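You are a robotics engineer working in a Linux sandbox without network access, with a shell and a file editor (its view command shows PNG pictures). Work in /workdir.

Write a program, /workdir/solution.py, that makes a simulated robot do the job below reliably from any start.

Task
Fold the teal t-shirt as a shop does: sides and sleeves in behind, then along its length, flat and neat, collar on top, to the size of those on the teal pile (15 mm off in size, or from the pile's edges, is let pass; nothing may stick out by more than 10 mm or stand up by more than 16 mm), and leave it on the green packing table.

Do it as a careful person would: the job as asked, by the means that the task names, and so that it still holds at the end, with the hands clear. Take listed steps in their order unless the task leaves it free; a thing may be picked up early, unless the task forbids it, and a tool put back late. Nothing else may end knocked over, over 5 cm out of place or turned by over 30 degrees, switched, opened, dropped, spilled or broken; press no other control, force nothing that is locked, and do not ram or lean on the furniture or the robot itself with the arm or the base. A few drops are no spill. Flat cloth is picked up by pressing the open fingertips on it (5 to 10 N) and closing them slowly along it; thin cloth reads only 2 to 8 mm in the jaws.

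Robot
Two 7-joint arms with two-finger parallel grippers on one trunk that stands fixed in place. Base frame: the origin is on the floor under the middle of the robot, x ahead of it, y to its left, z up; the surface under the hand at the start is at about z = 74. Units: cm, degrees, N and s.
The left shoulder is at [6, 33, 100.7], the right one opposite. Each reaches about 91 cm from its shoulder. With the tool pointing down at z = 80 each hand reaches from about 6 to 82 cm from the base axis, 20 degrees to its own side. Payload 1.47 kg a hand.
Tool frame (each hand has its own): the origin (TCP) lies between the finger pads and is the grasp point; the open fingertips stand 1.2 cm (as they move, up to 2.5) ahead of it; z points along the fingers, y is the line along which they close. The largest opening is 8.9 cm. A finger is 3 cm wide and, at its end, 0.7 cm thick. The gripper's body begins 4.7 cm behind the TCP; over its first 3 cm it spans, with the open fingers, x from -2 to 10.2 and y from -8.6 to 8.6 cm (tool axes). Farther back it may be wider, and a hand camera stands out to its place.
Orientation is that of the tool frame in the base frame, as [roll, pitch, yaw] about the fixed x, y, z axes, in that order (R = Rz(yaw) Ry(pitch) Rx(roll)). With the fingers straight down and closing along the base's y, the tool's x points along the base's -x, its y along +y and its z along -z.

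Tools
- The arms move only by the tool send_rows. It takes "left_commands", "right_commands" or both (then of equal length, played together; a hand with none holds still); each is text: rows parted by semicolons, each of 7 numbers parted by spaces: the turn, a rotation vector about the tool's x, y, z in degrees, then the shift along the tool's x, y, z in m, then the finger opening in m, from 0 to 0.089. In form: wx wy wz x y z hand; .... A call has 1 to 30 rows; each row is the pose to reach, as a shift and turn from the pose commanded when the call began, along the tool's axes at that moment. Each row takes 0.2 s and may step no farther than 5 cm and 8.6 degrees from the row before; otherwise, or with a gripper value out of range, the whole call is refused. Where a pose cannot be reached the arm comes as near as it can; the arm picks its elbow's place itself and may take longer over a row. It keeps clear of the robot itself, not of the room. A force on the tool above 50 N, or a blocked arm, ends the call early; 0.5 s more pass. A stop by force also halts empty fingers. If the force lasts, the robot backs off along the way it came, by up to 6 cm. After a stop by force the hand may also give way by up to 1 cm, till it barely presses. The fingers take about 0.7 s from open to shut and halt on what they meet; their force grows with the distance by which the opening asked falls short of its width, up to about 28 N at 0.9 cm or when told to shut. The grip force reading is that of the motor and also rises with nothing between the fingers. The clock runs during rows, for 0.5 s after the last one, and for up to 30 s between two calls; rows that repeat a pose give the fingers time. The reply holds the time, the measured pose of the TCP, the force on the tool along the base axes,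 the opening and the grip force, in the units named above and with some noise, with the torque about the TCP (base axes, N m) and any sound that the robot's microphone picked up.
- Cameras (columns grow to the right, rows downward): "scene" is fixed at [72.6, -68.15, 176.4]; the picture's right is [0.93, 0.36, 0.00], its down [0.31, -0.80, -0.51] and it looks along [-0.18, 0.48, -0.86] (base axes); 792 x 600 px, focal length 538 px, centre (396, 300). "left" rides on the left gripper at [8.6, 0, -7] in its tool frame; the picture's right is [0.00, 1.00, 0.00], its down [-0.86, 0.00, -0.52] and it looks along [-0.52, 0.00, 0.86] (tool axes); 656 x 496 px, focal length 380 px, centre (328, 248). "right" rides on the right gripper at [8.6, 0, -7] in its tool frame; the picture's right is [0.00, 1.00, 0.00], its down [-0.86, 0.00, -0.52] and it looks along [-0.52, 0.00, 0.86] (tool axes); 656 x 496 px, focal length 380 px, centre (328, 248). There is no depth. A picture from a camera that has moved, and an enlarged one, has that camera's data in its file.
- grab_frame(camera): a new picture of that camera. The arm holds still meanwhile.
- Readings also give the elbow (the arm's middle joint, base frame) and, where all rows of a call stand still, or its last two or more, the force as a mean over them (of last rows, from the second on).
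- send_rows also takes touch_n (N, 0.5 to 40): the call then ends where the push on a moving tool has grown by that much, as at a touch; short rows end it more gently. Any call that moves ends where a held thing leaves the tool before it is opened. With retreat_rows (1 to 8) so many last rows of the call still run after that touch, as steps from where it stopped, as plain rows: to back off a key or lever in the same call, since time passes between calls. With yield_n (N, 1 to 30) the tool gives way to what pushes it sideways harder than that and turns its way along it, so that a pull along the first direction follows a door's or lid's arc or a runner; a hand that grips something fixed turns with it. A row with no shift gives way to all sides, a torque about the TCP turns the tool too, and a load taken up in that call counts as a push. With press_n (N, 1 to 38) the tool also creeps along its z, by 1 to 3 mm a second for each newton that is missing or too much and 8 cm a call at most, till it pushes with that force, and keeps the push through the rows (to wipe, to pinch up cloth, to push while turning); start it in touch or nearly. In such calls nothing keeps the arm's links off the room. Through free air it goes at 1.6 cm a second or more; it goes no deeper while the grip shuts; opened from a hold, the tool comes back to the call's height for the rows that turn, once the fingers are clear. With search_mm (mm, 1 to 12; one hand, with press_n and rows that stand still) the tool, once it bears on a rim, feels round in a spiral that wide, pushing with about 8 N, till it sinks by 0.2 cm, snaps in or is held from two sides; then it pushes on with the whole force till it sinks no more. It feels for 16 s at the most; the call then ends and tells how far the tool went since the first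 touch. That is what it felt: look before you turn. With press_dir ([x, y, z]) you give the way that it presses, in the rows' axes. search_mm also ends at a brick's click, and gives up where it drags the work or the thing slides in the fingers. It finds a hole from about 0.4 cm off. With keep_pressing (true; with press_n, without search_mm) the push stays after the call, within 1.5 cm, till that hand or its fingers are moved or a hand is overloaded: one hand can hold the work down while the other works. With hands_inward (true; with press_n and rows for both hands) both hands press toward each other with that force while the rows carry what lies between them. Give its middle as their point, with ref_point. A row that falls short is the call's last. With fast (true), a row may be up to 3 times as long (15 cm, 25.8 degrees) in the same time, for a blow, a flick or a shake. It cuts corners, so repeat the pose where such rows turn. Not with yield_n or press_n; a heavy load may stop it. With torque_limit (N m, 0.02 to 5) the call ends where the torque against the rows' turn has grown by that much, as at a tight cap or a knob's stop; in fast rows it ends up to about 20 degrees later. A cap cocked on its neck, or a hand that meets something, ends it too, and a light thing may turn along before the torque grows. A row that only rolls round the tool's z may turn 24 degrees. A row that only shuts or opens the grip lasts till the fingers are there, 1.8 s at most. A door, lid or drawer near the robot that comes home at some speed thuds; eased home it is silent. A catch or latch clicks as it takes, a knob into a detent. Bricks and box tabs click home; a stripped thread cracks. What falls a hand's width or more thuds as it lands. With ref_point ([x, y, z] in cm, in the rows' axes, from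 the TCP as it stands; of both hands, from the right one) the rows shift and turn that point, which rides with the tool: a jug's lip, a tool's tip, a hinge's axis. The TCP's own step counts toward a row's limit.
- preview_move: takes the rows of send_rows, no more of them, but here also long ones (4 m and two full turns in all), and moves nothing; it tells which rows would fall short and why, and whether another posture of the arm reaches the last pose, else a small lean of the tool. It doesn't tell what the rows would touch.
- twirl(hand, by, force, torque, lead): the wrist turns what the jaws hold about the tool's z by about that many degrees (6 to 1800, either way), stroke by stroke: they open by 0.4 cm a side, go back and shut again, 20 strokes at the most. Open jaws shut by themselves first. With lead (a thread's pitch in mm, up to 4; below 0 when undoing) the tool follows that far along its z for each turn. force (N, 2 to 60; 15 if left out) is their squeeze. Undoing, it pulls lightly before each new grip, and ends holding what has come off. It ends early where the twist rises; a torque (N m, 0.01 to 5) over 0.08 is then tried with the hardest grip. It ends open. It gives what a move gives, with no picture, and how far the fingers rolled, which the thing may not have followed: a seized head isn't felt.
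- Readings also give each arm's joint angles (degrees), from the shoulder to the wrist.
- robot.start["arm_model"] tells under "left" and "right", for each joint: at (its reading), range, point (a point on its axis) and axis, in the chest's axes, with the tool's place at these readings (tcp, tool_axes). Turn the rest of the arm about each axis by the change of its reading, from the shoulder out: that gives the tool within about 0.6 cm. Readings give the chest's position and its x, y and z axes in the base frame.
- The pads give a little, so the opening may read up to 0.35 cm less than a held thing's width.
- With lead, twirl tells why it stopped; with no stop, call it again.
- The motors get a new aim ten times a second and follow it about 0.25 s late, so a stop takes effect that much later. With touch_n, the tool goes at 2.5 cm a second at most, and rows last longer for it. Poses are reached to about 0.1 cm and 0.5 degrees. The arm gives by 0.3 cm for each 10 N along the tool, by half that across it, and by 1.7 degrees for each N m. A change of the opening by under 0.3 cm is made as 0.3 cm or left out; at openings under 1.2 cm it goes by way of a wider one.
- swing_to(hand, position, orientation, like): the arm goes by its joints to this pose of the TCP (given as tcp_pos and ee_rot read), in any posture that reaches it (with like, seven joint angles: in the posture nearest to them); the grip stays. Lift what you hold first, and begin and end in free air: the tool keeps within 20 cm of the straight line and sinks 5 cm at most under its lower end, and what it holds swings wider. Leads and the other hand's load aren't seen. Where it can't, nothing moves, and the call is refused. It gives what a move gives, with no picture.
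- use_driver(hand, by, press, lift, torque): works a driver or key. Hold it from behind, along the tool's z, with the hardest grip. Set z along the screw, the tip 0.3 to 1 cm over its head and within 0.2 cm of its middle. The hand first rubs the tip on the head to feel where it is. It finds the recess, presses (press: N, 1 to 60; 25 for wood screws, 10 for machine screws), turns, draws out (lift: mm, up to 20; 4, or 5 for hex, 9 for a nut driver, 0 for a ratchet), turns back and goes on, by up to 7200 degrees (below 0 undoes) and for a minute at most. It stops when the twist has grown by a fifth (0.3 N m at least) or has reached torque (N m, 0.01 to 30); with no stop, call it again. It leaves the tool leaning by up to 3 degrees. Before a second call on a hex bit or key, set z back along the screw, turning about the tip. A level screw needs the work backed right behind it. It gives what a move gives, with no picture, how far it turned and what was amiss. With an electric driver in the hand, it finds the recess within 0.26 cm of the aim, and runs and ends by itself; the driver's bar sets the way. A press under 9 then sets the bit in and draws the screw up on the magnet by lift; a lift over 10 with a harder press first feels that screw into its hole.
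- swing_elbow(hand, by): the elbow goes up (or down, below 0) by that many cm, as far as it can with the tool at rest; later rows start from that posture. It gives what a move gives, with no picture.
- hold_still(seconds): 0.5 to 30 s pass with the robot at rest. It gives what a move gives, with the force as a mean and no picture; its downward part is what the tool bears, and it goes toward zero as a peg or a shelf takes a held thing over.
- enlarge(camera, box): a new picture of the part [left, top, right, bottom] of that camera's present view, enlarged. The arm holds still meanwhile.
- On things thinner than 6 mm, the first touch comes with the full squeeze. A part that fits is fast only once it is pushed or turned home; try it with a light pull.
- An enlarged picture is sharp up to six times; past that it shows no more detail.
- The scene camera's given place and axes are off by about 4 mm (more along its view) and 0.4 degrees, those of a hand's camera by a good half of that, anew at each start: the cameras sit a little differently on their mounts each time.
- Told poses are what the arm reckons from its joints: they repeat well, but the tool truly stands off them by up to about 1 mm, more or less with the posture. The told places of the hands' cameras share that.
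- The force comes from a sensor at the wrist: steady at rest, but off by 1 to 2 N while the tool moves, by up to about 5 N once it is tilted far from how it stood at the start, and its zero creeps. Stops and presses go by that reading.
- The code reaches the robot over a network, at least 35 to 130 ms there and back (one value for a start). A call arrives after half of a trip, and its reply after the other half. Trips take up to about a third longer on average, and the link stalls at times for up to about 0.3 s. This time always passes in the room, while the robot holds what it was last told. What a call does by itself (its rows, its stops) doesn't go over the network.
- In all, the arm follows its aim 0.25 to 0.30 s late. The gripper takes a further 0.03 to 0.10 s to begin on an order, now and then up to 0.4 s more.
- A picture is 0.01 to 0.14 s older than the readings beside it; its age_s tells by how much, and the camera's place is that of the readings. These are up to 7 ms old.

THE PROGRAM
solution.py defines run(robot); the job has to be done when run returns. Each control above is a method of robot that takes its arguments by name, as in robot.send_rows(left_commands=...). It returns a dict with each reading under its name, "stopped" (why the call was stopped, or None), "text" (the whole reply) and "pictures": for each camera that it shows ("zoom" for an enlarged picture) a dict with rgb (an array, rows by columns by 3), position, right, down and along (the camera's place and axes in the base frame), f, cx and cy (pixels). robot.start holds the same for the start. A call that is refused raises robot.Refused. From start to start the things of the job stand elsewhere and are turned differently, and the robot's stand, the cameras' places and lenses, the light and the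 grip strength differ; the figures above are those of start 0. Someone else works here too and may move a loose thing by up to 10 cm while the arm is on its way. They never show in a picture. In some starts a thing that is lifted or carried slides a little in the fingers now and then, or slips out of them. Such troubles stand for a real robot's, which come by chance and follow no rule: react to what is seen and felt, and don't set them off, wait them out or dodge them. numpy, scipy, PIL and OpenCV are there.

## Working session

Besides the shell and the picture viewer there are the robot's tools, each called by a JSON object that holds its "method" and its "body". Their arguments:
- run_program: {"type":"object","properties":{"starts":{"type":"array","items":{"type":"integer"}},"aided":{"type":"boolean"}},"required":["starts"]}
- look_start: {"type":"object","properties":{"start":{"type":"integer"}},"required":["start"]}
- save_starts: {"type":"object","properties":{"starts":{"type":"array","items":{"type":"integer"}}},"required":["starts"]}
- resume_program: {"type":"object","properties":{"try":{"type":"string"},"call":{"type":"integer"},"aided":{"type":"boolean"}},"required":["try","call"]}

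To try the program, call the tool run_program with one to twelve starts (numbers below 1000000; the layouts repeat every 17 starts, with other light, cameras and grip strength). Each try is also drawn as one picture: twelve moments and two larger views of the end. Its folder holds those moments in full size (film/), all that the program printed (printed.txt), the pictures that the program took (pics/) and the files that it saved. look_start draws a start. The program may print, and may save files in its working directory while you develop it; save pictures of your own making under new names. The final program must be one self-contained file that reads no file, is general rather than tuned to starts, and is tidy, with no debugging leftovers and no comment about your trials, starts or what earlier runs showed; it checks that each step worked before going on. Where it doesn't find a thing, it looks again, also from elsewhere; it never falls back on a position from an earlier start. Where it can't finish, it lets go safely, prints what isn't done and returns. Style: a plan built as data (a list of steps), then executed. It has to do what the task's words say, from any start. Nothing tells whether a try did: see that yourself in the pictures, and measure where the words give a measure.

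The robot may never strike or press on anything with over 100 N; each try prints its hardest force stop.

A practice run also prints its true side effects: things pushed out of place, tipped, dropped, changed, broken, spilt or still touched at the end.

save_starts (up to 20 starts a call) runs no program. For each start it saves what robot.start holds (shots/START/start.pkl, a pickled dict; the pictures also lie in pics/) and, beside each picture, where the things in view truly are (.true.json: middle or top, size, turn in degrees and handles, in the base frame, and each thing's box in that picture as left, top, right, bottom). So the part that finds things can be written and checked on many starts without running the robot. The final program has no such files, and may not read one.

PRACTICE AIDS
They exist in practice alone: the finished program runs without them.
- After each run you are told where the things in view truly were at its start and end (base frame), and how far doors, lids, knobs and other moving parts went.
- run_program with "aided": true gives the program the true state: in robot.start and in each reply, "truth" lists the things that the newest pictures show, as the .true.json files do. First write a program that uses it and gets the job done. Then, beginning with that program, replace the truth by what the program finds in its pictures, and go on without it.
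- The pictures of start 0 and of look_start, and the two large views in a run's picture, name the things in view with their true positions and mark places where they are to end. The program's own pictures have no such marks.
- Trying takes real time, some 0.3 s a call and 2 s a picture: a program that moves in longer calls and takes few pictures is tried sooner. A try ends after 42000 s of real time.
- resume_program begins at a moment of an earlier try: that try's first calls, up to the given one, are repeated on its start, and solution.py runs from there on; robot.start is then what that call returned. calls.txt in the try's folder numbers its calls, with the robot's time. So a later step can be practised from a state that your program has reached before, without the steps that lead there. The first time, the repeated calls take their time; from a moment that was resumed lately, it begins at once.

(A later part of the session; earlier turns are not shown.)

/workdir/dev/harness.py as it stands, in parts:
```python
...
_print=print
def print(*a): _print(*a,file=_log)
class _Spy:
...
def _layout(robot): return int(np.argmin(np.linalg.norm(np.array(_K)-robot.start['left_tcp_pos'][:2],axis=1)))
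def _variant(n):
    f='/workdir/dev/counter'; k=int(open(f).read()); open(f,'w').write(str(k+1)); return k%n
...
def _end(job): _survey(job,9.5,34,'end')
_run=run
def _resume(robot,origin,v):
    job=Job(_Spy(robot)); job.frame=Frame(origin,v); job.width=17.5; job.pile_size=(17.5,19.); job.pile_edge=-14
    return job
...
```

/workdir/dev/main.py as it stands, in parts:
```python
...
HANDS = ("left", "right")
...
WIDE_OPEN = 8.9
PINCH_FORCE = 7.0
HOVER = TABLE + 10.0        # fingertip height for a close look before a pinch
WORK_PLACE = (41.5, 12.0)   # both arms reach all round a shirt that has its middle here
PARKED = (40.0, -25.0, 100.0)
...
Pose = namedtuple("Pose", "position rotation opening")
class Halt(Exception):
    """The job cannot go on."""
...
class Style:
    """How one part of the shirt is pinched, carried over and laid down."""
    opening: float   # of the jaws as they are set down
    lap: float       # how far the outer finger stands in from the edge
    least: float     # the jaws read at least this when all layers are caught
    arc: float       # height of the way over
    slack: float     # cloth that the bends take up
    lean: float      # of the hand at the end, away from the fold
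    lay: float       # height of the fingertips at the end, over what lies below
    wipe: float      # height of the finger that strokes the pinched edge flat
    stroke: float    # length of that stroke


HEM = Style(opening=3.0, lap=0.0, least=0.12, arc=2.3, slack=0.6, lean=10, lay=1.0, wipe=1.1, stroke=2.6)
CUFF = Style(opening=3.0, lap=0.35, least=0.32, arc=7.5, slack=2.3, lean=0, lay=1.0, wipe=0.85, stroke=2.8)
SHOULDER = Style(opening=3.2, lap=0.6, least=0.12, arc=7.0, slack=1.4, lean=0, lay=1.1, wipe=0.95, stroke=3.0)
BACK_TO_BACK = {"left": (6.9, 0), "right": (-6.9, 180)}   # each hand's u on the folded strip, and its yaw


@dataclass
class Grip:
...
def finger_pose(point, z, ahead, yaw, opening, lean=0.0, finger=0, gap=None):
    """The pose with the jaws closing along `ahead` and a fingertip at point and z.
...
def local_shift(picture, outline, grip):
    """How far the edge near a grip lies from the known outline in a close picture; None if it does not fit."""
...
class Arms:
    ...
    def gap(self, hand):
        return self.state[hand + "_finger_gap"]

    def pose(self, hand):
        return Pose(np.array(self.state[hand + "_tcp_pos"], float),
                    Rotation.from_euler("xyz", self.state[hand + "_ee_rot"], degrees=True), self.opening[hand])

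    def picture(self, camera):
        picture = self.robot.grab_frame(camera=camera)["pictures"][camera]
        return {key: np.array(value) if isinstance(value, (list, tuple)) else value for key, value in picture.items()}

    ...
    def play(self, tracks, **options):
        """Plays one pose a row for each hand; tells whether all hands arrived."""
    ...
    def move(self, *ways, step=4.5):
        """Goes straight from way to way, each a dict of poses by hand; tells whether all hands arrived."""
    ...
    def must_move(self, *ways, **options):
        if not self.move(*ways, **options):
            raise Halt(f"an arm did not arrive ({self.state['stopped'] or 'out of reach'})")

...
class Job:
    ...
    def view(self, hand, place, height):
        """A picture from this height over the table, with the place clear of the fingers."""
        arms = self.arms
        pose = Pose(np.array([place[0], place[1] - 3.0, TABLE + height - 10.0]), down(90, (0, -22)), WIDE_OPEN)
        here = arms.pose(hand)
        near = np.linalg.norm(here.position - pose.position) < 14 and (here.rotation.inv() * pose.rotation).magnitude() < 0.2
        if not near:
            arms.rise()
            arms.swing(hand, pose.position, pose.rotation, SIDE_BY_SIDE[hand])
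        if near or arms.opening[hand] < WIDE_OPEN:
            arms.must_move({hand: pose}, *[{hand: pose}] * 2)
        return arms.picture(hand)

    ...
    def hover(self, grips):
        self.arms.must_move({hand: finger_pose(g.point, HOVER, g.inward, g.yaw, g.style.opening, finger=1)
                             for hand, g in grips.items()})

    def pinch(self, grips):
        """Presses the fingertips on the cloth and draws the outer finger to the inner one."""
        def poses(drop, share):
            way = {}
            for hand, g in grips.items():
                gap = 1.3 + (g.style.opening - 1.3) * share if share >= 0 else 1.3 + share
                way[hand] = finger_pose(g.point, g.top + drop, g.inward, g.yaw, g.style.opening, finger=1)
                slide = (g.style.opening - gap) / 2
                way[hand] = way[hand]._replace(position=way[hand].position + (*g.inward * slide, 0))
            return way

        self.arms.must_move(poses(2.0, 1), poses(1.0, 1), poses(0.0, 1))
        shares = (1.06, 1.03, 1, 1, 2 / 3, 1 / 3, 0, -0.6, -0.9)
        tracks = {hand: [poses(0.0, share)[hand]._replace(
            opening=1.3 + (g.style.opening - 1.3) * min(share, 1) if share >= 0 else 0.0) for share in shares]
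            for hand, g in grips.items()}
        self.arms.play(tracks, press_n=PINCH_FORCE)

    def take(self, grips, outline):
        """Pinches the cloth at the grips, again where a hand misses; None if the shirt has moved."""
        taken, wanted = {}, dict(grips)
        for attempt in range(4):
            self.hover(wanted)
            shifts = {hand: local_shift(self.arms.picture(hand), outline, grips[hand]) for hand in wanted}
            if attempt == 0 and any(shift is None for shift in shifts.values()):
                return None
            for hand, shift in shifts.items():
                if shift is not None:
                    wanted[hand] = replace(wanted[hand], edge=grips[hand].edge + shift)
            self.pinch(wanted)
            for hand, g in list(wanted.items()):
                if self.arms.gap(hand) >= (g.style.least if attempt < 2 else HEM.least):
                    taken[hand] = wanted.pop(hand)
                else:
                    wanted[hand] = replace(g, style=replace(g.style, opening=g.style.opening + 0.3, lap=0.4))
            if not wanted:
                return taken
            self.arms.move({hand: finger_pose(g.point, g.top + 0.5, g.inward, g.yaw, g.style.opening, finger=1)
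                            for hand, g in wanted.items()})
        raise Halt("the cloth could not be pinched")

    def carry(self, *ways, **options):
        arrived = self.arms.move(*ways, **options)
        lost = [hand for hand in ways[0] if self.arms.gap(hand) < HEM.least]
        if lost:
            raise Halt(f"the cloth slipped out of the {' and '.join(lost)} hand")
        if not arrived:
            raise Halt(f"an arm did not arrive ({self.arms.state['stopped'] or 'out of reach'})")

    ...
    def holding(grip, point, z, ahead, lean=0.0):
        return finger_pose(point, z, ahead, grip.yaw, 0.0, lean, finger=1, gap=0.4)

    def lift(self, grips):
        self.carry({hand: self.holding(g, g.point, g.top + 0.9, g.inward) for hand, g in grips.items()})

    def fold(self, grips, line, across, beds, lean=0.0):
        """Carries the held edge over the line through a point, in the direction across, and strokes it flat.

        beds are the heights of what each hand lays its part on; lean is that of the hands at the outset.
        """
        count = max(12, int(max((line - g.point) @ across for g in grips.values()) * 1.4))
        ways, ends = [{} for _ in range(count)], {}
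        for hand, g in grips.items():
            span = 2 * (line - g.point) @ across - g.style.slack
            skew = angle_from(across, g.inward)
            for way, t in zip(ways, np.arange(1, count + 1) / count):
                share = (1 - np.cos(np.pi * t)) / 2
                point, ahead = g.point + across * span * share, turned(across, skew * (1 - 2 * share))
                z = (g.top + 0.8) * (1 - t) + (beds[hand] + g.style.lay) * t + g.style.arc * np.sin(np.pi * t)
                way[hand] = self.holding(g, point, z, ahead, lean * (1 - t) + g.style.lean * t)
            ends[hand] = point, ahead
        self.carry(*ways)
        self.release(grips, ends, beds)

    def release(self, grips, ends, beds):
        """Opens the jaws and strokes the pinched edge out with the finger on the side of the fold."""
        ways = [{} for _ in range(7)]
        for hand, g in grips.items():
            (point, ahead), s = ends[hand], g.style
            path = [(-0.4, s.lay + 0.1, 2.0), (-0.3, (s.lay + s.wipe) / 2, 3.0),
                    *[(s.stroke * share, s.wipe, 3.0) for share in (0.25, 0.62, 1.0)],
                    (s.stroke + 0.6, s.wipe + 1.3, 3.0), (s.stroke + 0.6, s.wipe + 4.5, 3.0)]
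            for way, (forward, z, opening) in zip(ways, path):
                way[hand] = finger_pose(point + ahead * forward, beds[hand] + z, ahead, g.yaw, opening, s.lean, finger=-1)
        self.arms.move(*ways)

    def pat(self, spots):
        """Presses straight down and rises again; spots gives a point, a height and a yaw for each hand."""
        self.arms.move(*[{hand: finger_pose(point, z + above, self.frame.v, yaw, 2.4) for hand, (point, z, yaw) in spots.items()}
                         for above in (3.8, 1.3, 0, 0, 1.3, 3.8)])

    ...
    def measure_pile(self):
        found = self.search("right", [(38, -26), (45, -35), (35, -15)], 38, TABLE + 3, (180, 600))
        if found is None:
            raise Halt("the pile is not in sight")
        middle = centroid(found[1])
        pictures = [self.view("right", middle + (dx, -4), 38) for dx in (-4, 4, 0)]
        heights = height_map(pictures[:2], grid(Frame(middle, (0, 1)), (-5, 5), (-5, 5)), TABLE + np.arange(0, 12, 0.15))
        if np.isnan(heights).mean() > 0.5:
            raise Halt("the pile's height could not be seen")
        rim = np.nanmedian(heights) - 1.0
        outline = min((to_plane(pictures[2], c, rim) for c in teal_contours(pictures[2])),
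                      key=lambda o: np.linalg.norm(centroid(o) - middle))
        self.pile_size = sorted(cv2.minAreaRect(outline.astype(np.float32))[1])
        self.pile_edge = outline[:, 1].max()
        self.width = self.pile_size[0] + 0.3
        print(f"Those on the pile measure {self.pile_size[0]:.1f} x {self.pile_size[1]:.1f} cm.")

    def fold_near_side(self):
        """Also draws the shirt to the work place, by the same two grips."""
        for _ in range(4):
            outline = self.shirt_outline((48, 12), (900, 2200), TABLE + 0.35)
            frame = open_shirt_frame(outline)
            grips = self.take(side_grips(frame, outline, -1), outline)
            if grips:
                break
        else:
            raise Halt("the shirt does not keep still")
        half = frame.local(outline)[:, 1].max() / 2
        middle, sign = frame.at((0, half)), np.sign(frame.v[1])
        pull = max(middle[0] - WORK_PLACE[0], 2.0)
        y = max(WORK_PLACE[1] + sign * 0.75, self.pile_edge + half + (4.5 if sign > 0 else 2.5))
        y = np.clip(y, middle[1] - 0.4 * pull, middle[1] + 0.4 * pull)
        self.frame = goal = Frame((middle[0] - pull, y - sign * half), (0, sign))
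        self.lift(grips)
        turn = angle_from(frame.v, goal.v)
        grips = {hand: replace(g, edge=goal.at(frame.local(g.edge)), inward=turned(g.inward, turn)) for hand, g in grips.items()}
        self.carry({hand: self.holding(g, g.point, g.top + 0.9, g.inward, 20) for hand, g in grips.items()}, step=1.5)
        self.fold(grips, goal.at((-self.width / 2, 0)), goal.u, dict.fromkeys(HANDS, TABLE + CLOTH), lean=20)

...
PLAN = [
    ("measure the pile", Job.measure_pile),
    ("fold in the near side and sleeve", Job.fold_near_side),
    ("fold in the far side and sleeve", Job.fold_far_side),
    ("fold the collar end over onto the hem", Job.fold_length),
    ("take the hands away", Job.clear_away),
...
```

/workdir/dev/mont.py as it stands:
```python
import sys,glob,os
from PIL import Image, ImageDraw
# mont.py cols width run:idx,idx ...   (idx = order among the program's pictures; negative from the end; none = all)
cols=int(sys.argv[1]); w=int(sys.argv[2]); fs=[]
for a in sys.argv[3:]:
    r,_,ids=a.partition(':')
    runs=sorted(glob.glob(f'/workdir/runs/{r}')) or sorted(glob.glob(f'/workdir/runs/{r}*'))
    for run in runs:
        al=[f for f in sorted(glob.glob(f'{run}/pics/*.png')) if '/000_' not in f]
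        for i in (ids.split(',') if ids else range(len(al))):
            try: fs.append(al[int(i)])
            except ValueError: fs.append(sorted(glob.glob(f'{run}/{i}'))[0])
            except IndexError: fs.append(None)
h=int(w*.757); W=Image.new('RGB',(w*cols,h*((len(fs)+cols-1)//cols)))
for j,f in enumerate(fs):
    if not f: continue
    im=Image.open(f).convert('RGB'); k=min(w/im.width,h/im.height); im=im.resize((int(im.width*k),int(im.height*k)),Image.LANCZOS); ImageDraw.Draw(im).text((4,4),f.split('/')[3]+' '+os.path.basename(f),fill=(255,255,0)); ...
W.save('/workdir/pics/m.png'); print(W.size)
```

```bash
cd /workdir; for r in runs/02[0-2]_start7; do cat $r/printed.txt; grep "^T " $r/log.txt; grep -A2 "_slide<" $r/log.txt | grep -o "F \[[^]]*\]" | sed -n '1,4p' | tr '\n' ' '; echo; done; python3 dev/show.py end '02[0-2]_start7'
```

```text
variant 0
T 0 neck [41.4, -3.3, 74.9] top 77.8 hem [[46.3, -6.6, 75.6], [37.8, -6.2, 75.8]] c [[33.3, 11.7, 75.9], [32.8, -6.8, 75.3], [50.6, -6.9, 75.4], [50.6, 12.6, 76.2]]
T 1 neck [41.4, -4.2, 74.6] top 77.7 hem [[46.3, -7.4, 75.6], [37.8, -7.1, 75.8]] c [[33.3, 10.9, 75.9], [32.8, -7.6, 75.3], [50.6, -7.7, 75.3], [50.7, 11.8, 76.3]]
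T 2 neck [41.5, -5.2, 74.6] top 77.7 hem [[46.5, -8.2, 75.6], [37.8, -7.9, 75.8]] c [[33.3, 10.1, 75.9], [32.8, -8.4, 75.3], [50.8, -8.4, 75.3], [50.6, 11.0, 76.3]]
F [-0.4, 0.4, 1.1] F [-0.2, 0.3, 1.3] F [-0.4, 0.0, 0.7] F [-0.2, 0.8, 1.7] 
variant 1
T 0 neck [41.4, -3.3, 74.9] top 77.8 hem [[46.3, -6.6, 75.6], [37.8, -6.2, 75.8]] c [[33.3, 11.7, 75.9], [32.8, -6.8, 75.3], [50.6, -6.9, 75.4], [50.6, 12.6, 76.2]]
T 1 neck [41.5, -4.2, 74.6] top 77.6 hem [[46.4, -7.4, 75.6], [37.9, -6.9, 75.8]] c [[33.5, 11.0, 75.9], [32.9, -7.5, 75.3], [50.8, -7.7, 75.3], [50.8, 11.8, 76.3]]
T 2 neck [41.6, -5.2, 74.6] top 77.6 hem [[46.5, -8.2, 75.6], [37.9, -7.8, 75.8]] c [[33.4, 10.1, 75.9], [32.8, -8.4, 75.3], [50.9, -8.5, 75.3], [50.8, 10.9, 76.3]]
F [-0.8, 0.1, 2.9] F [-0.7, 0.5, 3.7] F [-0.6, 1.6, 3.7] F [0.2, 1.7, 4.5] 
variant 2
T 0 neck [41.4, -3.3, 74.9] top 77.8 hem [[46.3, -6.6, 75.6], [37.8, -6.2, 75.8]] c [[33.3, 11.7, 75.9], [32.8, -6.8, 75.3], [50.6, -6.9, 75.4], [50.6, 12.6, 76.2]]
T 1 neck [41.5, -3.4, 74.6] top 77.7 hem [[46.3, -6.6, 75.6], [37.7, -6.3, 75.8]] c [[33.3, 11.7, 75.9], [32.8, -6.8, 75.3], [50.6, -6.9, 75.4], [50.6, 12.6, 76.2]]
T 2 neck [41.6, -3.5, 74.6] top 77.7 hem [[46.3, -6.6, 75.6], [37.7, -6.3, 75.8]] c [[33.3, 11.7, 75.9], [32.8, -6.8, 75.3], [50.6, -6.9, 75.4], [50.6, 12.6, 76.2]]
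F [-0.5, 0.0, 0.5] F [-0.2, -0.4, 0.4] F [0.0, -0.3, -0.1] F [0.0, 0.0, 0.0] 
```

View /workdir/pics/end.png

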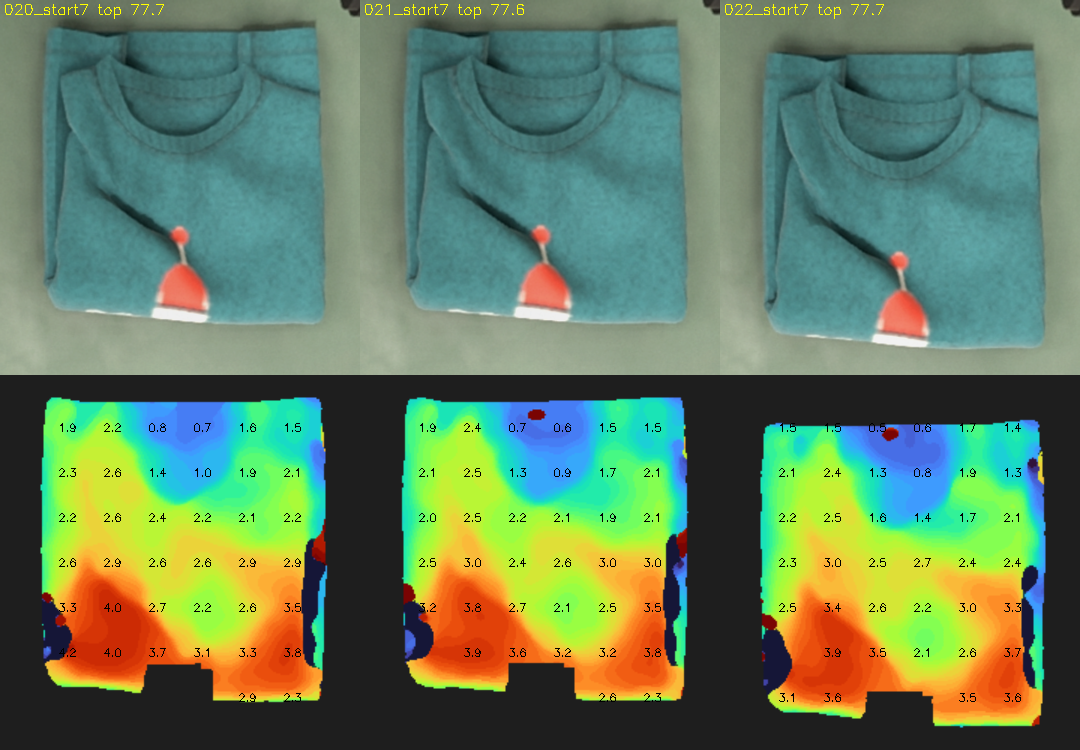

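```bash
cd /workdir && cat > dev/e13.py <<'E'
def _rel(job,ahead,paths):
    A=job.arms
    for h in HANDS: A.opening[h]=0.
    pts={h:A.pose(h).position[:2]+ahead*.2 for h in HANDS}
    for path in paths:
        A.move(*[{h:finger_pose(pts[h]+ahead*p[0],75.2+p[1],ahead,BACK_TO_BACK[h][1],p[2],p[3] if len(p)>3 else 0,finger=-1) for h in HANDS} for p in path])
        for h in HANDS: A.picture(h)
        t=A.robot.truth
        if t: print('T neck',t['neck'],'top',t['top_z'],'mid',t['centre'],'hem',t['own_corners'][0][1],t['own_corners'][1][1])
_V=[
 [[(-.8,1.2,2.),(-1,1.3,3.),(-1,2.5,3.),(-1,4.5,3.),(-1,4.5,3.)],[(-3,4.5,3.),(-3,1.8,3.),(-1,1.8,3.),(1,1.8,3.),(2.5,1.7,3.),(4,1.7,3.),(4.5,5.5,3.)]],
 [[(-.4,1.2,2.),(-.3,1.5,3.),(.2,2.2,3.),(1.,2.6,3.),(2,2.6,3.)],[(3,2.2,3.),(4,1.6,3.),(4.5,5.5,3.)]],
 [[(-.4,1.2,2.),(-.3,1.6,3.),(.7,1.6,3.),(1.8,1.6,3.)],[(3,1.6,3.),(4,1.6,3.),(4.5,5.5,3.)]],
]
def run(robot):
    k=_variant(len(_V)); _print('variant',k)
    job=_resume(robot,(41.7,-6.9),(0,1)); _rel(job,np.array([0,-1.]),_V[k]); _end(job)
E
echo 0 > dev/counter; cat dev/main.py dev/harness.py dev/e13.py > solution.py
```

```text
(no output)
```

{"method": "resume_program", "body": {"try": "runs/017_start6", "call": 52, "aided": true}}

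```text
start 6: the program ran to its end; ended at 96 s after 13 calls; force stops 0; side effects: none; picture: runs/023_start6/film.png
truly, at the start (base frame, cm): green packing table top [52.4, 8.0, 74.0], turned 90.0 degrees; teal t-shirt middle [47.7, 13.5, 74.2], its own corners (two of the hem, then the upper outer ends) [[63.6, -6.3, 74.2], [33.5, -7.6, 74.3], [24.2, 22.6, 74.3], [70.2, 24.6, 74.3]], the middle of its top edge [46.9, 31.5, 74.2], 100% lying open; folded teal t-shirt middle [39.7, -23.3, 77.0], turned -85.0 degrees; folded teal t-shirt middle [40.3, -22.7, 75.0], turned -88.0 degrees
truly, at the end (base frame, cm): green packing table top [52.4, 8.0, 74.0], turned 90.0 degrees; teal t-shirt middle [41.7, 3.7, 75.1], its own corners (two of the hem, then the upper outer ends) [[46.6, -6.5, 75.4], [36.8, -6.5, 75.7], [46.3, 3.0, 75.2], [37.9, 2.6, 74.5]], the middle of its top edge [41.6, -5.2, 74.6], 30% lying open; folded teal t-shirt middle [39.7, -23.3, 77.0], turned -85.0 degrees; folded teal t-shirt middle [40.3, -22.7, 75.0], turned -88.0 degrees; white laundry tub middle [68.3, -29.2, 78.2], turned -91.0 degrees
variant 0
```

{"method": "resume_program", "body": {"try": "runs/017_start6", "call": 52, "aided": true}}

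```text
start 6: the program ran to its end; ended at 96 s after 13 calls; force stops 0; side effects: none; picture: runs/024_start6/film.png
truly, at the start (base frame, cm): green packing table top [52.4, 8.0, 74.0], turned 90.0 degrees; teal t-shirt middle [47.7, 13.5, 74.2], its own corners (two of the hem, then the upper outer ends) [[63.6, -6.3, 74.2], [33.5, -7.6, 74.3], [24.2, 22.6, 74.3], [70.2, 24.6, 74.3]], the middle of its top edge [46.9, 31.5, 74.2], 100% lying open; folded teal t-shirt middle [39.7, -23.3, 77.0], turned -85.0 degrees; folded teal t-shirt middle [40.3, -22.7, 75.0], turned -88.0 degrees
truly, at the end (base frame, cm): green packing table top [52.4, 8.0, 74.0], turned 90.0 degrees; teal t-shirt middle [41.7, 3.7, 75.1], its own corners (two of the hem, then the upper outer ends) [[46.6, -6.5, 75.4], [36.9, -6.5, 75.8], [46.3, 3.0, 75.3], [37.9, 2.6, 74.5]], the middle of its top edge [41.5, -3.9, 75.0], 30% lying open; folded teal t-shirt middle [39.7, -23.3, 77.0], turned -85.0 degrees; folded teal t-shirt middle [40.3, -22.7, 75.0], turned -88.0 degrees; white laundry tub middle [68.3, -29.2, 78.2], turned -91.0 degrees
variant 1
```

{"method": "resume_program", "body": {"try": "runs/017_start6", "call": 52, "aided": true}}

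```text
start 6: the program ran to its end; ended at 96 s after 13 calls; force stops 0; side effects: none; picture: runs/025_start6/film.png
truly, at the start (base frame, cm): green packing table top [52.4, 8.0, 74.0], turned 90.0 degrees; teal t-shirt middle [47.7, 13.5, 74.2], its own corners (two of the hem, then the upper outer ends) [[63.6, -6.3, 74.2], [33.5, -7.6, 74.3], [24.2, 22.6, 74.3], [70.2, 24.6, 74.3]], the middle of its top edge [46.9, 31.5, 74.2], 100% lying open; folded teal t-shirt middle [39.7, -23.3, 77.0], turned -85.0 degrees; folded teal t-shirt middle [40.3, -22.7, 75.0], turned -88.0 degrees
truly, at the end (base frame, cm): green packing table top [52.4, 8.0, 74.0], turned 90.0 degrees; teal t-shirt middle [41.7, 3.7, 75.1], its own corners (two of the hem, then the upper outer ends) [[46.6, -6.5, 75.4], [36.8, -6.4, 75.8], [46.3, 3.0, 75.3], [37.9, 2.6, 74.5]], the middle of its top edge [41.5, -4.9, 74.8], 30% lying open; folded teal t-shirt middle [39.7, -23.3, 77.0], turned -85.0 degrees; folded teal t-shirt middle [40.3, -22.7, 75.0], turned -88.0 degrees; white laundry tub middle [68.3, -29.2, 78.2], turned -91.0 degrees
variant 2
```

```bash
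cd /workdir; for r in runs/02[3-5]_start6; do cat $r/printed.txt; grep "^T " $r/log.txt; done; python3 dev/show.py end '02[3-5]_start6'
```

```text
variant 0
T neck [41.4, 0.6, 76.9] top 79.7 mid [41.7, 3.8, 75.2] hem -6.5 -6.6
T neck [41.6, -5.2, 74.6] top 77.4 mid [41.7, 3.7, 75.1] hem -6.5 -6.5
variant 1
T neck [41.3, -0.7, 77.7] top 79.5 mid [41.7, 3.8, 75.2] hem -6.5 -6.5
T neck [41.5, -3.9, 75.0] top 77.7 mid [41.7, 3.7, 75.1] hem -6.5 -6.5
variant 2
T neck [41.3, -1.6, 77.5] top 78.5 mid [41.7, 3.7, 75.1] hem -6.5 -6.5
T neck [41.5, -4.9, 74.8] top 77.4 mid [41.7, 3.7, 75.1] hem -6.5 -6.4
```

View /workdir/pics/end.png

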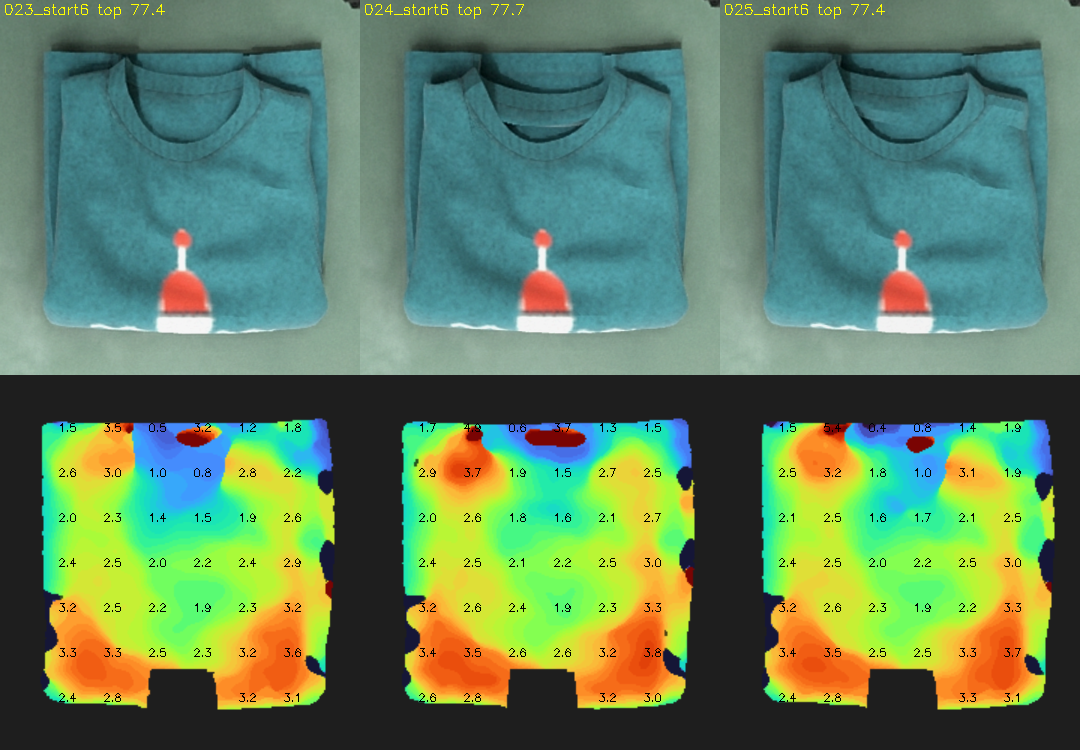

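```bash
cd /workdir && python3 dev/mont.py 2 560 017_start11:-2,-1; grep -A2 "pinch<take" runs/017_start7/log.txt | cut -c1-100 | grep -v "^--" | sed -n '4,6p;10,12p'; grep -h "pile measure" runs/017_*/log.txt
```

```text
(1120, 423)
#17 pinch<take t=22.6 real=134 
     l [28.62, 21.48, 76.74] [-180, 0, 121] F [-2.2, -1.2, 6.7] gap 0.48 gf 6.4 q [51, -15, -30, 172
     r [35.0, -4.67, 76.71] [180, 0, 90] F [-2.1, 0.0, 6.9] gap 0.36 gf 22.3 q [27, 11, 16, 142, -7,
#31 pinch<take t=42.6 real=474 
     l [60.87, 20.85, 76.72] [180, 0, 59] F [0.8, -0.8, 6.6] gap 0.44 gf 22.3 q [28, 34, -17, 106, 1
     r [53.44, -5.1, 76.74] [180, 0, 89] F [1.5, 0.7, 5.7] gap 0.44 gf 21.9 q [42, 32, -13, 110, 10,
Those on the pile measure 17.4 x 18.9 cm.
Those on the pile measure 17.4 x 18.9 cm.
Those on the pile measure 17.4 x 18.9 cm.
Those on the pile measure 17.5 x 18.8 cm.
Those on the pile measure 17.5 x 18.9 cm.
Those on the pile measure 17.4 x 18.8 cm.
Those on the pile measure 17.4 x 18.9 cm.
Those on the pile measure 17.5 x 18.9 cm.
```

View /workdir/pics/m.png

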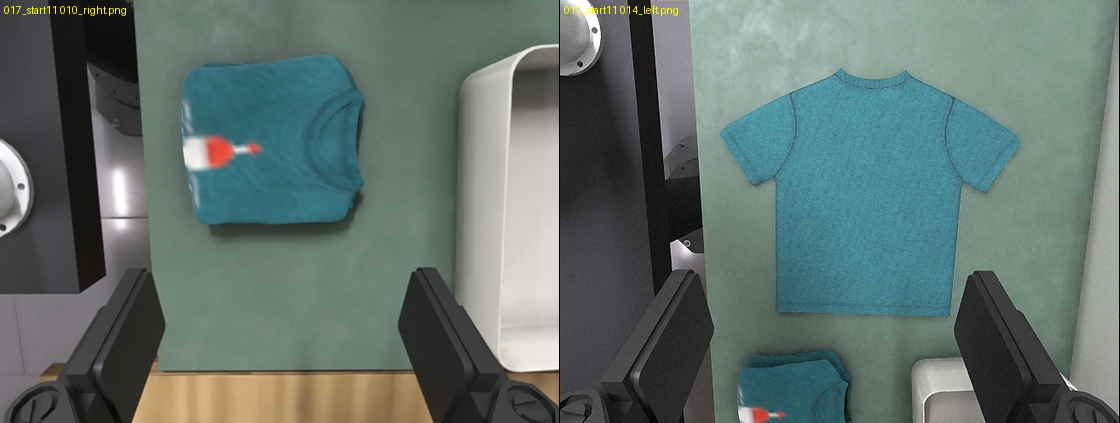

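```bash
cd /workdir && cp dev/main.py dev/main_v1.py && python3 - <<'E'
s=open('dev/main.py').read()
def rep(a,b):
    global s
    assert s.count(a)==1,(s.count(a),a)
    s=s.replace(a,b)
def between(a,b,new):
    global s
    i=s.index(a); j=s.index(b,i); s=s[:i]+new+s[j:]
between('    opening: float   # of the jaws','BACK_TO_BACK =','''    opening: float   # of the jaws as they are set down
    lap: float       # how far the outer finger stands in from the edge
    tilt: float      # of the hand in the pinch, so that both fingers bear on cloth of uneven thickness
    least: float     # the jaws read at least this on a good catch
    arc: float       # height of the way over
    slack: float     # cloth that the bends take up
    lean: float      # of the hand at the end, away from the fold
    stroke: tuple    # way of the finger that unrolls the pinched edge: (forward, height over what lies below)


HEM = Style(opening=3.0, lap=0.0, tilt=0, least=0.12, arc=2.3, slack=0.4, lean=10,
            stroke=((-0.3, 1.05), (0.65, 1.1), (1.6, 1.1), (2.6, 1.1), (3.2, 2.4), (3.2, 5.6)))
CUFF = Style(opening=3.0, lap=0.35, tilt=0, least=0.32, arc=7.5, slack=2.7, lean=0,
             stroke=((-0.3, 0.9), (0.7, 0.85), (1.75, 0.85), (2.8, 0.85), (3.4, 2.2), (3.4, 5.4)))
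SHOULDER = Style(opening=3.5, lap=0.5, tilt=-8, least=0.12, arc=7.0, slack=1.5, lean=0,
                 stroke=((-1, 1.3), (-1, 2.5), (-1, 4.5), (-3, 4.5), (-3, 1.7), (-1, 1.7), (1, 1.7), (2.5, 1.6),
                         (4.2, 1.6), (4.7, 5.5)))
''')
rep('''            arms.must_move({hand: pose}, *[{hand: pose}] * 2)''','''            arms.move(*[{hand: pose}] * 3)''')
between('    def pinch(self, grips):','    def carry(self','''    def pinch(self, grips):
        """Presses the fingertips on the cloth and draws the outer finger to the inner one."""
        def pose(g, above, gap, opening):
            start = finger_pose(g.point, g.top + above, g.inward, g.yaw, g.style.opening, g.style.tilt, finger=1)
            return Pose(start.position + (*g.inward * (g.style.opening - gap) / 2, 0), start.rotation, opening)

        self.arms.must_move(*[{hand: pose(g, above, g.style.opening, g.style.opening) for hand, g in grips.items()}
                              for above in (2.0, 1.0, 0.0)])
        tracks = {}
        for hand, g in grips.items():
            wide = g.style.opening
            steps = [(wide + 0.1, wide), (wide + 0.05, wide), (wide, wide),
                     *[(gap, gap) for gap in np.linspace(wide, 1.3, 4)], (0.7, 0.0), (0.4, 0.0)]
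            tracks[hand] = [pose(g, 0.0, gap, opening) for gap, opening in steps]
        self.arms.play(tracks, press_n=PINCH_FORCE)

    def take(self, grips, outline):
        """Pinches the cloth at the grips and lifts it a little, again where a hand misses; None if the shirt has moved."""
        taken, wanted = {}, dict(grips)
        for attempt in range(4):
            self.hover(wanted)
            shifts = {hand: local_shift(self.arms.picture(hand), outline, grips[hand]) for hand in wanted}
            if attempt == 0 and any(shift is None for shift in shifts.values()):
                return None
            for hand, shift in shifts.items():
                if shift is not None:
                    wanted[hand] = replace(wanted[hand], edge=grips[hand].edge + shift)
            self.pinch(wanted)
            self.arms.move(*[{hand: self.holding(g, g.point, g.top + 0.9, g.inward) for hand, g in wanted.items()}] * 2)
            for hand, g in list(wanted.items()):
                if self.arms.gap(hand) >= (g.style.least if attempt < 2 else HELD):
                    taken[hand] = wanted.pop(hand)
                else:
                    wanted[hand] = replace(g, style=replace(g.style, opening=g.style.opening + 0.3, lap=0.4))
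            if not wanted:
                return taken
            self.arms.move({hand: finger_pose(g.point, g.top + 0.9, g.inward, g.yaw, g.style.opening, finger=1)
                            for hand, g in wanted.items()})
        raise Halt("the cloth could not be pinched")

''')
rep("self.arms.gap(hand) < HEM.least]","self.arms.gap(hand) < HELD]")
rep("PINCH_FORCE = 7.0\n","PINCH_FORCE = 7.0\nHELD = 0.1                  # jaws that read less than this are empty\n")
between('    def lift(self, grips):','    def fold(self','')
s=s.replace("        self.lift(grips)\n","")
rep("(beds[hand] + g.style.lay) * t","(beds[hand] + 1.0) * t")
between('        ways = [{} for _ in range(7)]','    def pat(self','''        ways = []
        for index in range(1 + max(len(g.style.stroke) for g in grips.values())):
            ways.append({})
            for hand, g in grips.items():
                point, ahead = ends[hand]
                path = [(-0.4, 1.1, 2.0), *[(forward, z, 3.0) for forward, z in g.style.stroke]]
                forward, z, opening = path[min(index, len(path) - 1)]
                ways[-1][hand] = finger_pose(point + ahead * forward, beds[hand] + z, ahead, g.yaw, opening, g.style.lean, finger=-1)
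        self.arms.move(*ways)

''')
rep("self.pile_size[0] + 0.3","self.pile_size[0] + 0.4")
open('dev/main.py','w').write(s)
E
cat > dev/e14.py <<'E'
_rl=Job.release
def _rl2(self,grips,ends,beds):
    for h in grips: self.arms.picture(h)
    t=self.arms.robot.truth
    if t: print('HELD',[self.arms.gap(h) for h in HANDS],'neck',t['neck'],'mid',t['centre'])
    _rl(self,grips,ends,beds)
Job.release=_rl2
def run(robot):
    global CUFF
    k=_layout(robot); print('layout',k)
    PLAN.insert(3,('s',_strip)); PLAN.append(('e',_end))
    if k in(7,10,14,11): CUFF=replace(CUFF,opening=4.0,stroke=((-.3,.95),(.9,.9),(2.3,.85),(3.8,.85),(4.4,2.2),(4.4,5.4))); _print('big bite')
    else: CUFF=replace(CUFF,arc=10.5); _print('high arc')
    _run(_Spy(robot))
E
cat dev/main.py dev/harness.py dev/e14.py > solution.py; python3 -c "import ast;ast.parse(open('solution.py').read())"
```

```text
(no output)
```

{"method": "run_program", "body": {"starts": [7,10,14,11,3,6,0,2], "aided": true}}

```text
start 7: the program ran to its end; ended at 99 s after 69 calls; force stops 0; side effects: none; picture: runs/026_start7/film.png
truly, at the start (base frame, cm): green packing table top [52.5, 8.0, 74.0], turned 90.0 degrees; teal t-shirt middle [47.7, 13.5, 74.2], its own corners (two of the hem, then the upper outer ends) [[62.6, -7.1, 74.2], [32.5, -6.9, 74.3], [24.7, 23.8, 74.3], [70.8, 23.4, 74.3]], the middle of its top edge [47.8, 31.5, 74.2], 100% lying open; folded teal t-shirt middle [33.8, -23.4, 77.0], turned -88.0 degrees; folded teal t-shirt middle [34.4, -22.9, 75.0], turned -90.0 degrees; white laundry tub middle [71.0, -24.7, 78.2], turned -90.0 degrees
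truly, at the end (base frame, cm): green packing table top [52.5, 8.0, 74.0], turned 90.0 degrees; teal t-shirt middle [41.7, 3.6, 75.1], its own corners (two of the hem, then the upper outer ends) [[46.8, -6.6, 75.5], [38.5, -6.8, 75.4], [41.2, 2.3, 74.9], [38.3, 3.5, 74.8]], the middle of its top edge [42.5, -4.4, 74.6], 30% lying open; folded teal t-shirt middle [33.8, -23.4, 77.0], turned -88.0 degrees; folded teal t-shirt middle [34.4, -22.9, 75.0], turned -90.0 degrees; white laundry tub middle [71.0, -24.7, 78.2], turned -90.0 degrees
big bite

start 10: the program ran to its end; ended at 103 s after 69 calls; force stops 0; side effects: none; picture: runs/026_start10/film.png
truly, at the start (base frame, cm): green packing table top [52.5, 8.0, 74.0], turned 90.0 degrees; teal t-shirt middle [47.7, 13.5, 74.2], its own corners (two of the hem, then the upper outer ends) [[64.4, -5.7, 74.2], [34.3, -8.2, 74.3], [23.9, 21.7, 74.3], [69.8, 25.5, 74.3]], the middle of its top edge [46.2, 31.4, 74.2], 100% lying open; folded teal t-shirt middle [37.0, -26.3, 77.0], turned -84.0 degrees; folded teal t-shirt middle [37.6, -25.5, 75.0], turned -86.0 degrees; white laundry tub middle [67.2, -28.2, 78.2], turned -82.0 degrees
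truly, at the end (base frame, cm): green packing table top [52.5, 8.0, 74.0], turned 90.0 degrees; teal t-shirt middle [41.7, 4.4, 75.1], its own corners (two of the hem, then the upper outer ends) [[45.0, -6.4, 75.7], [37.8, -6.6, 75.5], [40.1, 7.0, 76.6], [41.3, 1.4, 75.1]], the middle of its top edge [42.9, -3.3, 74.6], 30% lying open; folded teal t-shirt middle [37.0, -26.3, 77.0], turned -84.0 degrees; folded teal t-shirt middle [37.6, -25.5, 75.0], turned -86.0 degrees; white laundry tub middle [67.2, -28.2, 78.2], turned -82.0 degrees
big bite

start 14: the program ran to its end; ended at 96 s after 69 calls; force stops 0; side effects: none; picture: runs/026_start14/film.png
truly, at the start (base frame, cm): green packing table top [52.4, 8.0, 74.0], turned 90.0 degrees; teal t-shirt middle [47.7, 12.6, 74.2], its own corners (two of the hem, then the upper outer ends) [[33.8, 33.9, 74.2], [63.9, 32.1, 74.3], [70.1, 1.1, 74.3], [24.1, 3.8, 74.3]], the middle of its top edge [46.6, -5.4, 74.2], 100% lying open; folded teal t-shirt middle [33.9, -23.9, 77.0], turned -87.0 degrees; folded teal t-shirt middle [34.5, -23.4, 75.0], turned -90.0 degrees; white laundry tub middle [69.0, -31.4, 78.2], turned -95.0 degrees
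truly, at the end (base frame, cm): green packing table top [52.4, 8.0, 74.0], turned 90.0 degrees; teal t-shirt middle [41.8, 19.4, 75.0], its own corners (two of the hem, then the upper outer ends) [[37.1, 30.8, 75.2], [46.0, 29.9, 75.2], [38.3, 19.3, 74.5], [45.7, 19.3, 75.4]], the middle of its top edge [42.1, 27.5, 74.6], 32% lying open; folded teal t-shirt middle [33.9, -23.9, 77.0], turned -87.0 degrees; folded teal t-shirt middle [34.5, -23.4, 75.0], turned -90.0 degrees; white laundry tub middle [69.0, -31.4, 78.2], turned -95.0 degrees
big bite

start 11: the program ran to its end; ended at 102 s after 71 calls; force stops 0; side effects: none; picture: runs/026_start11/film.png
truly, at the start (base frame, cm): green packing table top [57.5, 3.0, 74.0], turned 90.0 degrees; teal t-shirt middle [52.7, 8.5, 74.2], its own corners (two of the hem, then the upper outer ends) [[67.3, -12.4, 74.2], [37.2, -11.7, 74.3], [29.9, 19.1, 74.3], [76.0, 18.1, 74.3]], the middle of its top edge [53.1, 26.5, 74.2], 100% lying open; folded teal t-shirt middle [40.4, -28.4, 77.0], turned -87.0 degrees; folded teal t-shirt middle [41.0, -27.8, 75.0], turned -89.0 degrees; yellow polishing cloth middle [73.5, 50.1, 76.3], its own corners [[70.3, 51.3, 74.7], [71.2, 43.7, 74.1], [75.3, 54.1, 78.3], [78.0, 63.9, 73.7]], 22% lying open
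truly, at the end (base frame, cm): green packing table top [57.5, 3.0, 74.0], turned 90.0 degrees; teal t-shirt middle [41.5, 3.2, 75.0], its own corners (two of the hem, then the upper outer ends) [[43.3, -6.5, 75.3], [36.6, -7.3, 75.3], [46.0, 3.3, 75.8], [39.0, 3.0, 74.5]], the middle of its top edge [40.6, -5.5, 74.6], 30% lying open; folded teal t-shirt middle [40.4, -28.4, 77.0], turned -87.0 degrees; folded teal t-shirt middle [41.0, -27.8, 75.0], turned -89.0 degrees; white laundry tub middle [73.8, -35.2, 78.2], turned -86.0 degrees
big bite

start 3: the program ran to its end; ended at 103 s after 71 calls; force stops 0; side effects: none; picture: runs/026_start3/film.png
truly, at the start (base frame, cm): green packing table top [57.4, 8.0, 74.0], turned 90.0 degrees; teal t-shirt middle [52.7, 13.5, 74.2], its own corners (two of the hem, then the upper outer ends) [[66.6, -7.9, 74.2], [36.5, -6.1, 74.3], [30.3, 25.0, 74.3], [76.3, 22.3, 74.3]], the middle of its top edge [53.8, 31.5, 74.2], 100% lying open; folded teal t-shirt middle [42.0, -23.2, 77.0], turned -92.0 degrees; folded teal t-shirt middle [42.5, -22.7, 75.0], turned -95.0 degrees; yellow polishing cloth middle [73.5, 55.2, 76.3], its own corners [[70.3, 56.4, 74.7], [71.2, 48.8, 74.1], [75.3, 59.2, 78.3], [78.0, 69.0, 73.7]], 22% lying open
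truly, at the end (base frame, cm): green packing table top [57.4, 8.0, 74.0], turned 90.0 degrees; teal t-shirt middle [41.7, 4.2, 75.1], its own corners (two of the hem, then the upper outer ends) [[44.7, -6.6, 75.7], [38.0, -7.0, 75.3], [46.7, 4.9, 75.4], [41.2, 5.1, 74.5]], the middle of its top edge [41.1, -3.5, 74.6], 29% lying open; folded teal t-shirt middle [42.0, -23.2, 77.0], turned -92.0 degrees; folded teal t-shirt middle [42.5, -22.7, 75.0], turned -95.0 degrees; white laundry tub middle [72.2, -31.5, 78.2], turned -91.0 degrees
high arc

start 6: the program ran to its end; ended at 112 s after 75 calls; force stops 0; side effects: none; picture: runs/026_start6/film.png
truly, at the start (base frame, cm): green packing table top [52.4, 8.0, 74.0], turned 90.0 degrees; teal t-shirt middle [47.7, 13.5, 74.2], its own corners (two of the hem, then the upper outer ends) [[63.6, -6.3, 74.2], [33.5, -7.6, 74.3], [24.2, 22.6, 74.3], [70.2, 24.6, 74.3]], the middle of its top edge [46.9, 31.5, 74.2], 100% lying open; folded teal t-shirt middle [39.7, -23.3, 77.0], turned -85.0 degrees; folded teal t-shirt middle [40.3, -22.7, 75.0], turned -88.0 degrees
truly, at the end (base frame, cm): green packing table top [52.4, 8.0, 74.0], turned 90.0 degrees; teal t-shirt middle [41.8, 3.7, 75.2], its own corners (two of the hem, then the upper outer ends) [[45.5, -6.0, 75.1], [38.3, -7.0, 75.7], [40.7, 5.1, 74.8], [43.1, 0.6, 74.5]], the middle of its top edge [40.7, -4.5, 74.6], 29% lying open; folded teal t-shirt middle [39.7, -23.3, 77.0], turned -85.0 degrees; folded teal t-shirt middle [40.3, -22.7, 75.0], turned -88.0 degrees; white laundry tub middle [68.3, -29.2, 78.2], turned -91.0 degrees
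high arc

start 0: the program ran to its end; ended at 95 s after 69 calls; force stops 0; side effects: none; picture: runs/026_start0/film.png
truly, at the start (base frame, cm): green packing table top [52.5, 8.0, 74.0], turned 90.0 degrees; teal t-shirt middle [47.7, 12.5, 74.2], its own corners (two of the hem, then the upper outer ends) [[34.4, 34.2, 74.2], [64.4, 31.7, 74.3], [69.8, 0.5, 74.3], [23.9, 4.4, 74.3]], the middle of its top edge [46.1, -5.4, 74.2], 100% lying open; folded teal t-shirt middle [37.1, -25.9, 77.0], turned -77.0 degrees; folded teal t-shirt middle [37.5, -25.0, 75.0], turned -80.0 degrees; yellow polishing cloth middle [68.5, 55.1, 76.3], its own corners [[65.3, 56.3, 74.7], [66.2, 48.7, 74.1], [70.3, 59.1, 78.3], [73.0, 68.9, 73.7]], 22% lying open
truly, at the end (base frame, cm): green packing table top [52.5, 8.0, 74.0], turned 90.0 degrees; teal t-shirt middle [41.3, 20.4, 75.0], its own corners (two of the hem, then the upper outer ends) [[37.2, 31.1, 75.5], [45.1, 30.2, 75.5], [37.1, 20.7, 74.7], [43.6, 21.4, 75.0]], the middle of its top edge [41.7, 28.9, 74.6], 30% lying open; folded teal t-shirt middle [37.1, -25.9, 77.0], turned -77.0 degrees; folded teal t-shirt middle [37.5, -25.0, 75.0], turned -80.0 degrees; white laundry tub middle [68.3, -32.9, 78.2], turned -95.0 degrees
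high arc

start 2: the program ran to its end; ended at 93 s after 69 calls; force stops 0; side effects: none; picture: runs/026_start2/film.png
truly, at the start (base frame, cm): green packing table top [52.4, 8.0, 74.0], turned 90.0 degrees; teal t-shirt middle [47.7, 12.6, 74.2], its own corners (two of the hem, then the upper outer ends) [[31.3, 31.9, 74.2], [61.3, 34.0, 74.3], [71.4, 4.0, 74.3], [25.5, 0.8, 74.3]], the middle of its top edge [49.0, -5.4, 74.2], 100% lying open; folded teal t-shirt middle [35.6, -23.6, 77.0], turned -99.0 degrees; folded teal t-shirt middle [36.0, -23.2, 75.0], turned -102.0 degrees; yellow polishing cloth middle [68.5, 55.1, 76.3], its own corners [[65.3, 56.4, 74.7], [66.2, 48.8, 74.1], [70.3, 59.1, 78.3], [73.0, 69.0, 73.7]], 22% lying open; white laundry tub middle [65.3, -27.5, 78.2], turned -96.0 degrees
truly, at the end (base frame, cm): green packing table top [52.4, 8.0, 74.0], turned 90.0 degrees; teal t-shirt middle [41.5, 21.0, 75.2], its own corners (two of the hem, then the upper outer ends) [[37.4, 30.9, 75.7], [44.2, 30.2, 75.6], [40.3, 24.3, 74.5], [39.9, 22.7, 75.4]], the middle of its top edge [40.5, 29.7, 74.9], 28% lying open; folded teal t-shirt middle [35.6, -23.6, 77.0], turned -99.0 degrees; folded teal t-shirt middle [36.0, -23.2, 75.0], turned -102.0 degrees; white laundry tub middle [65.3, -27.5, 78.2], turned -96.0 degrees
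high arc
```

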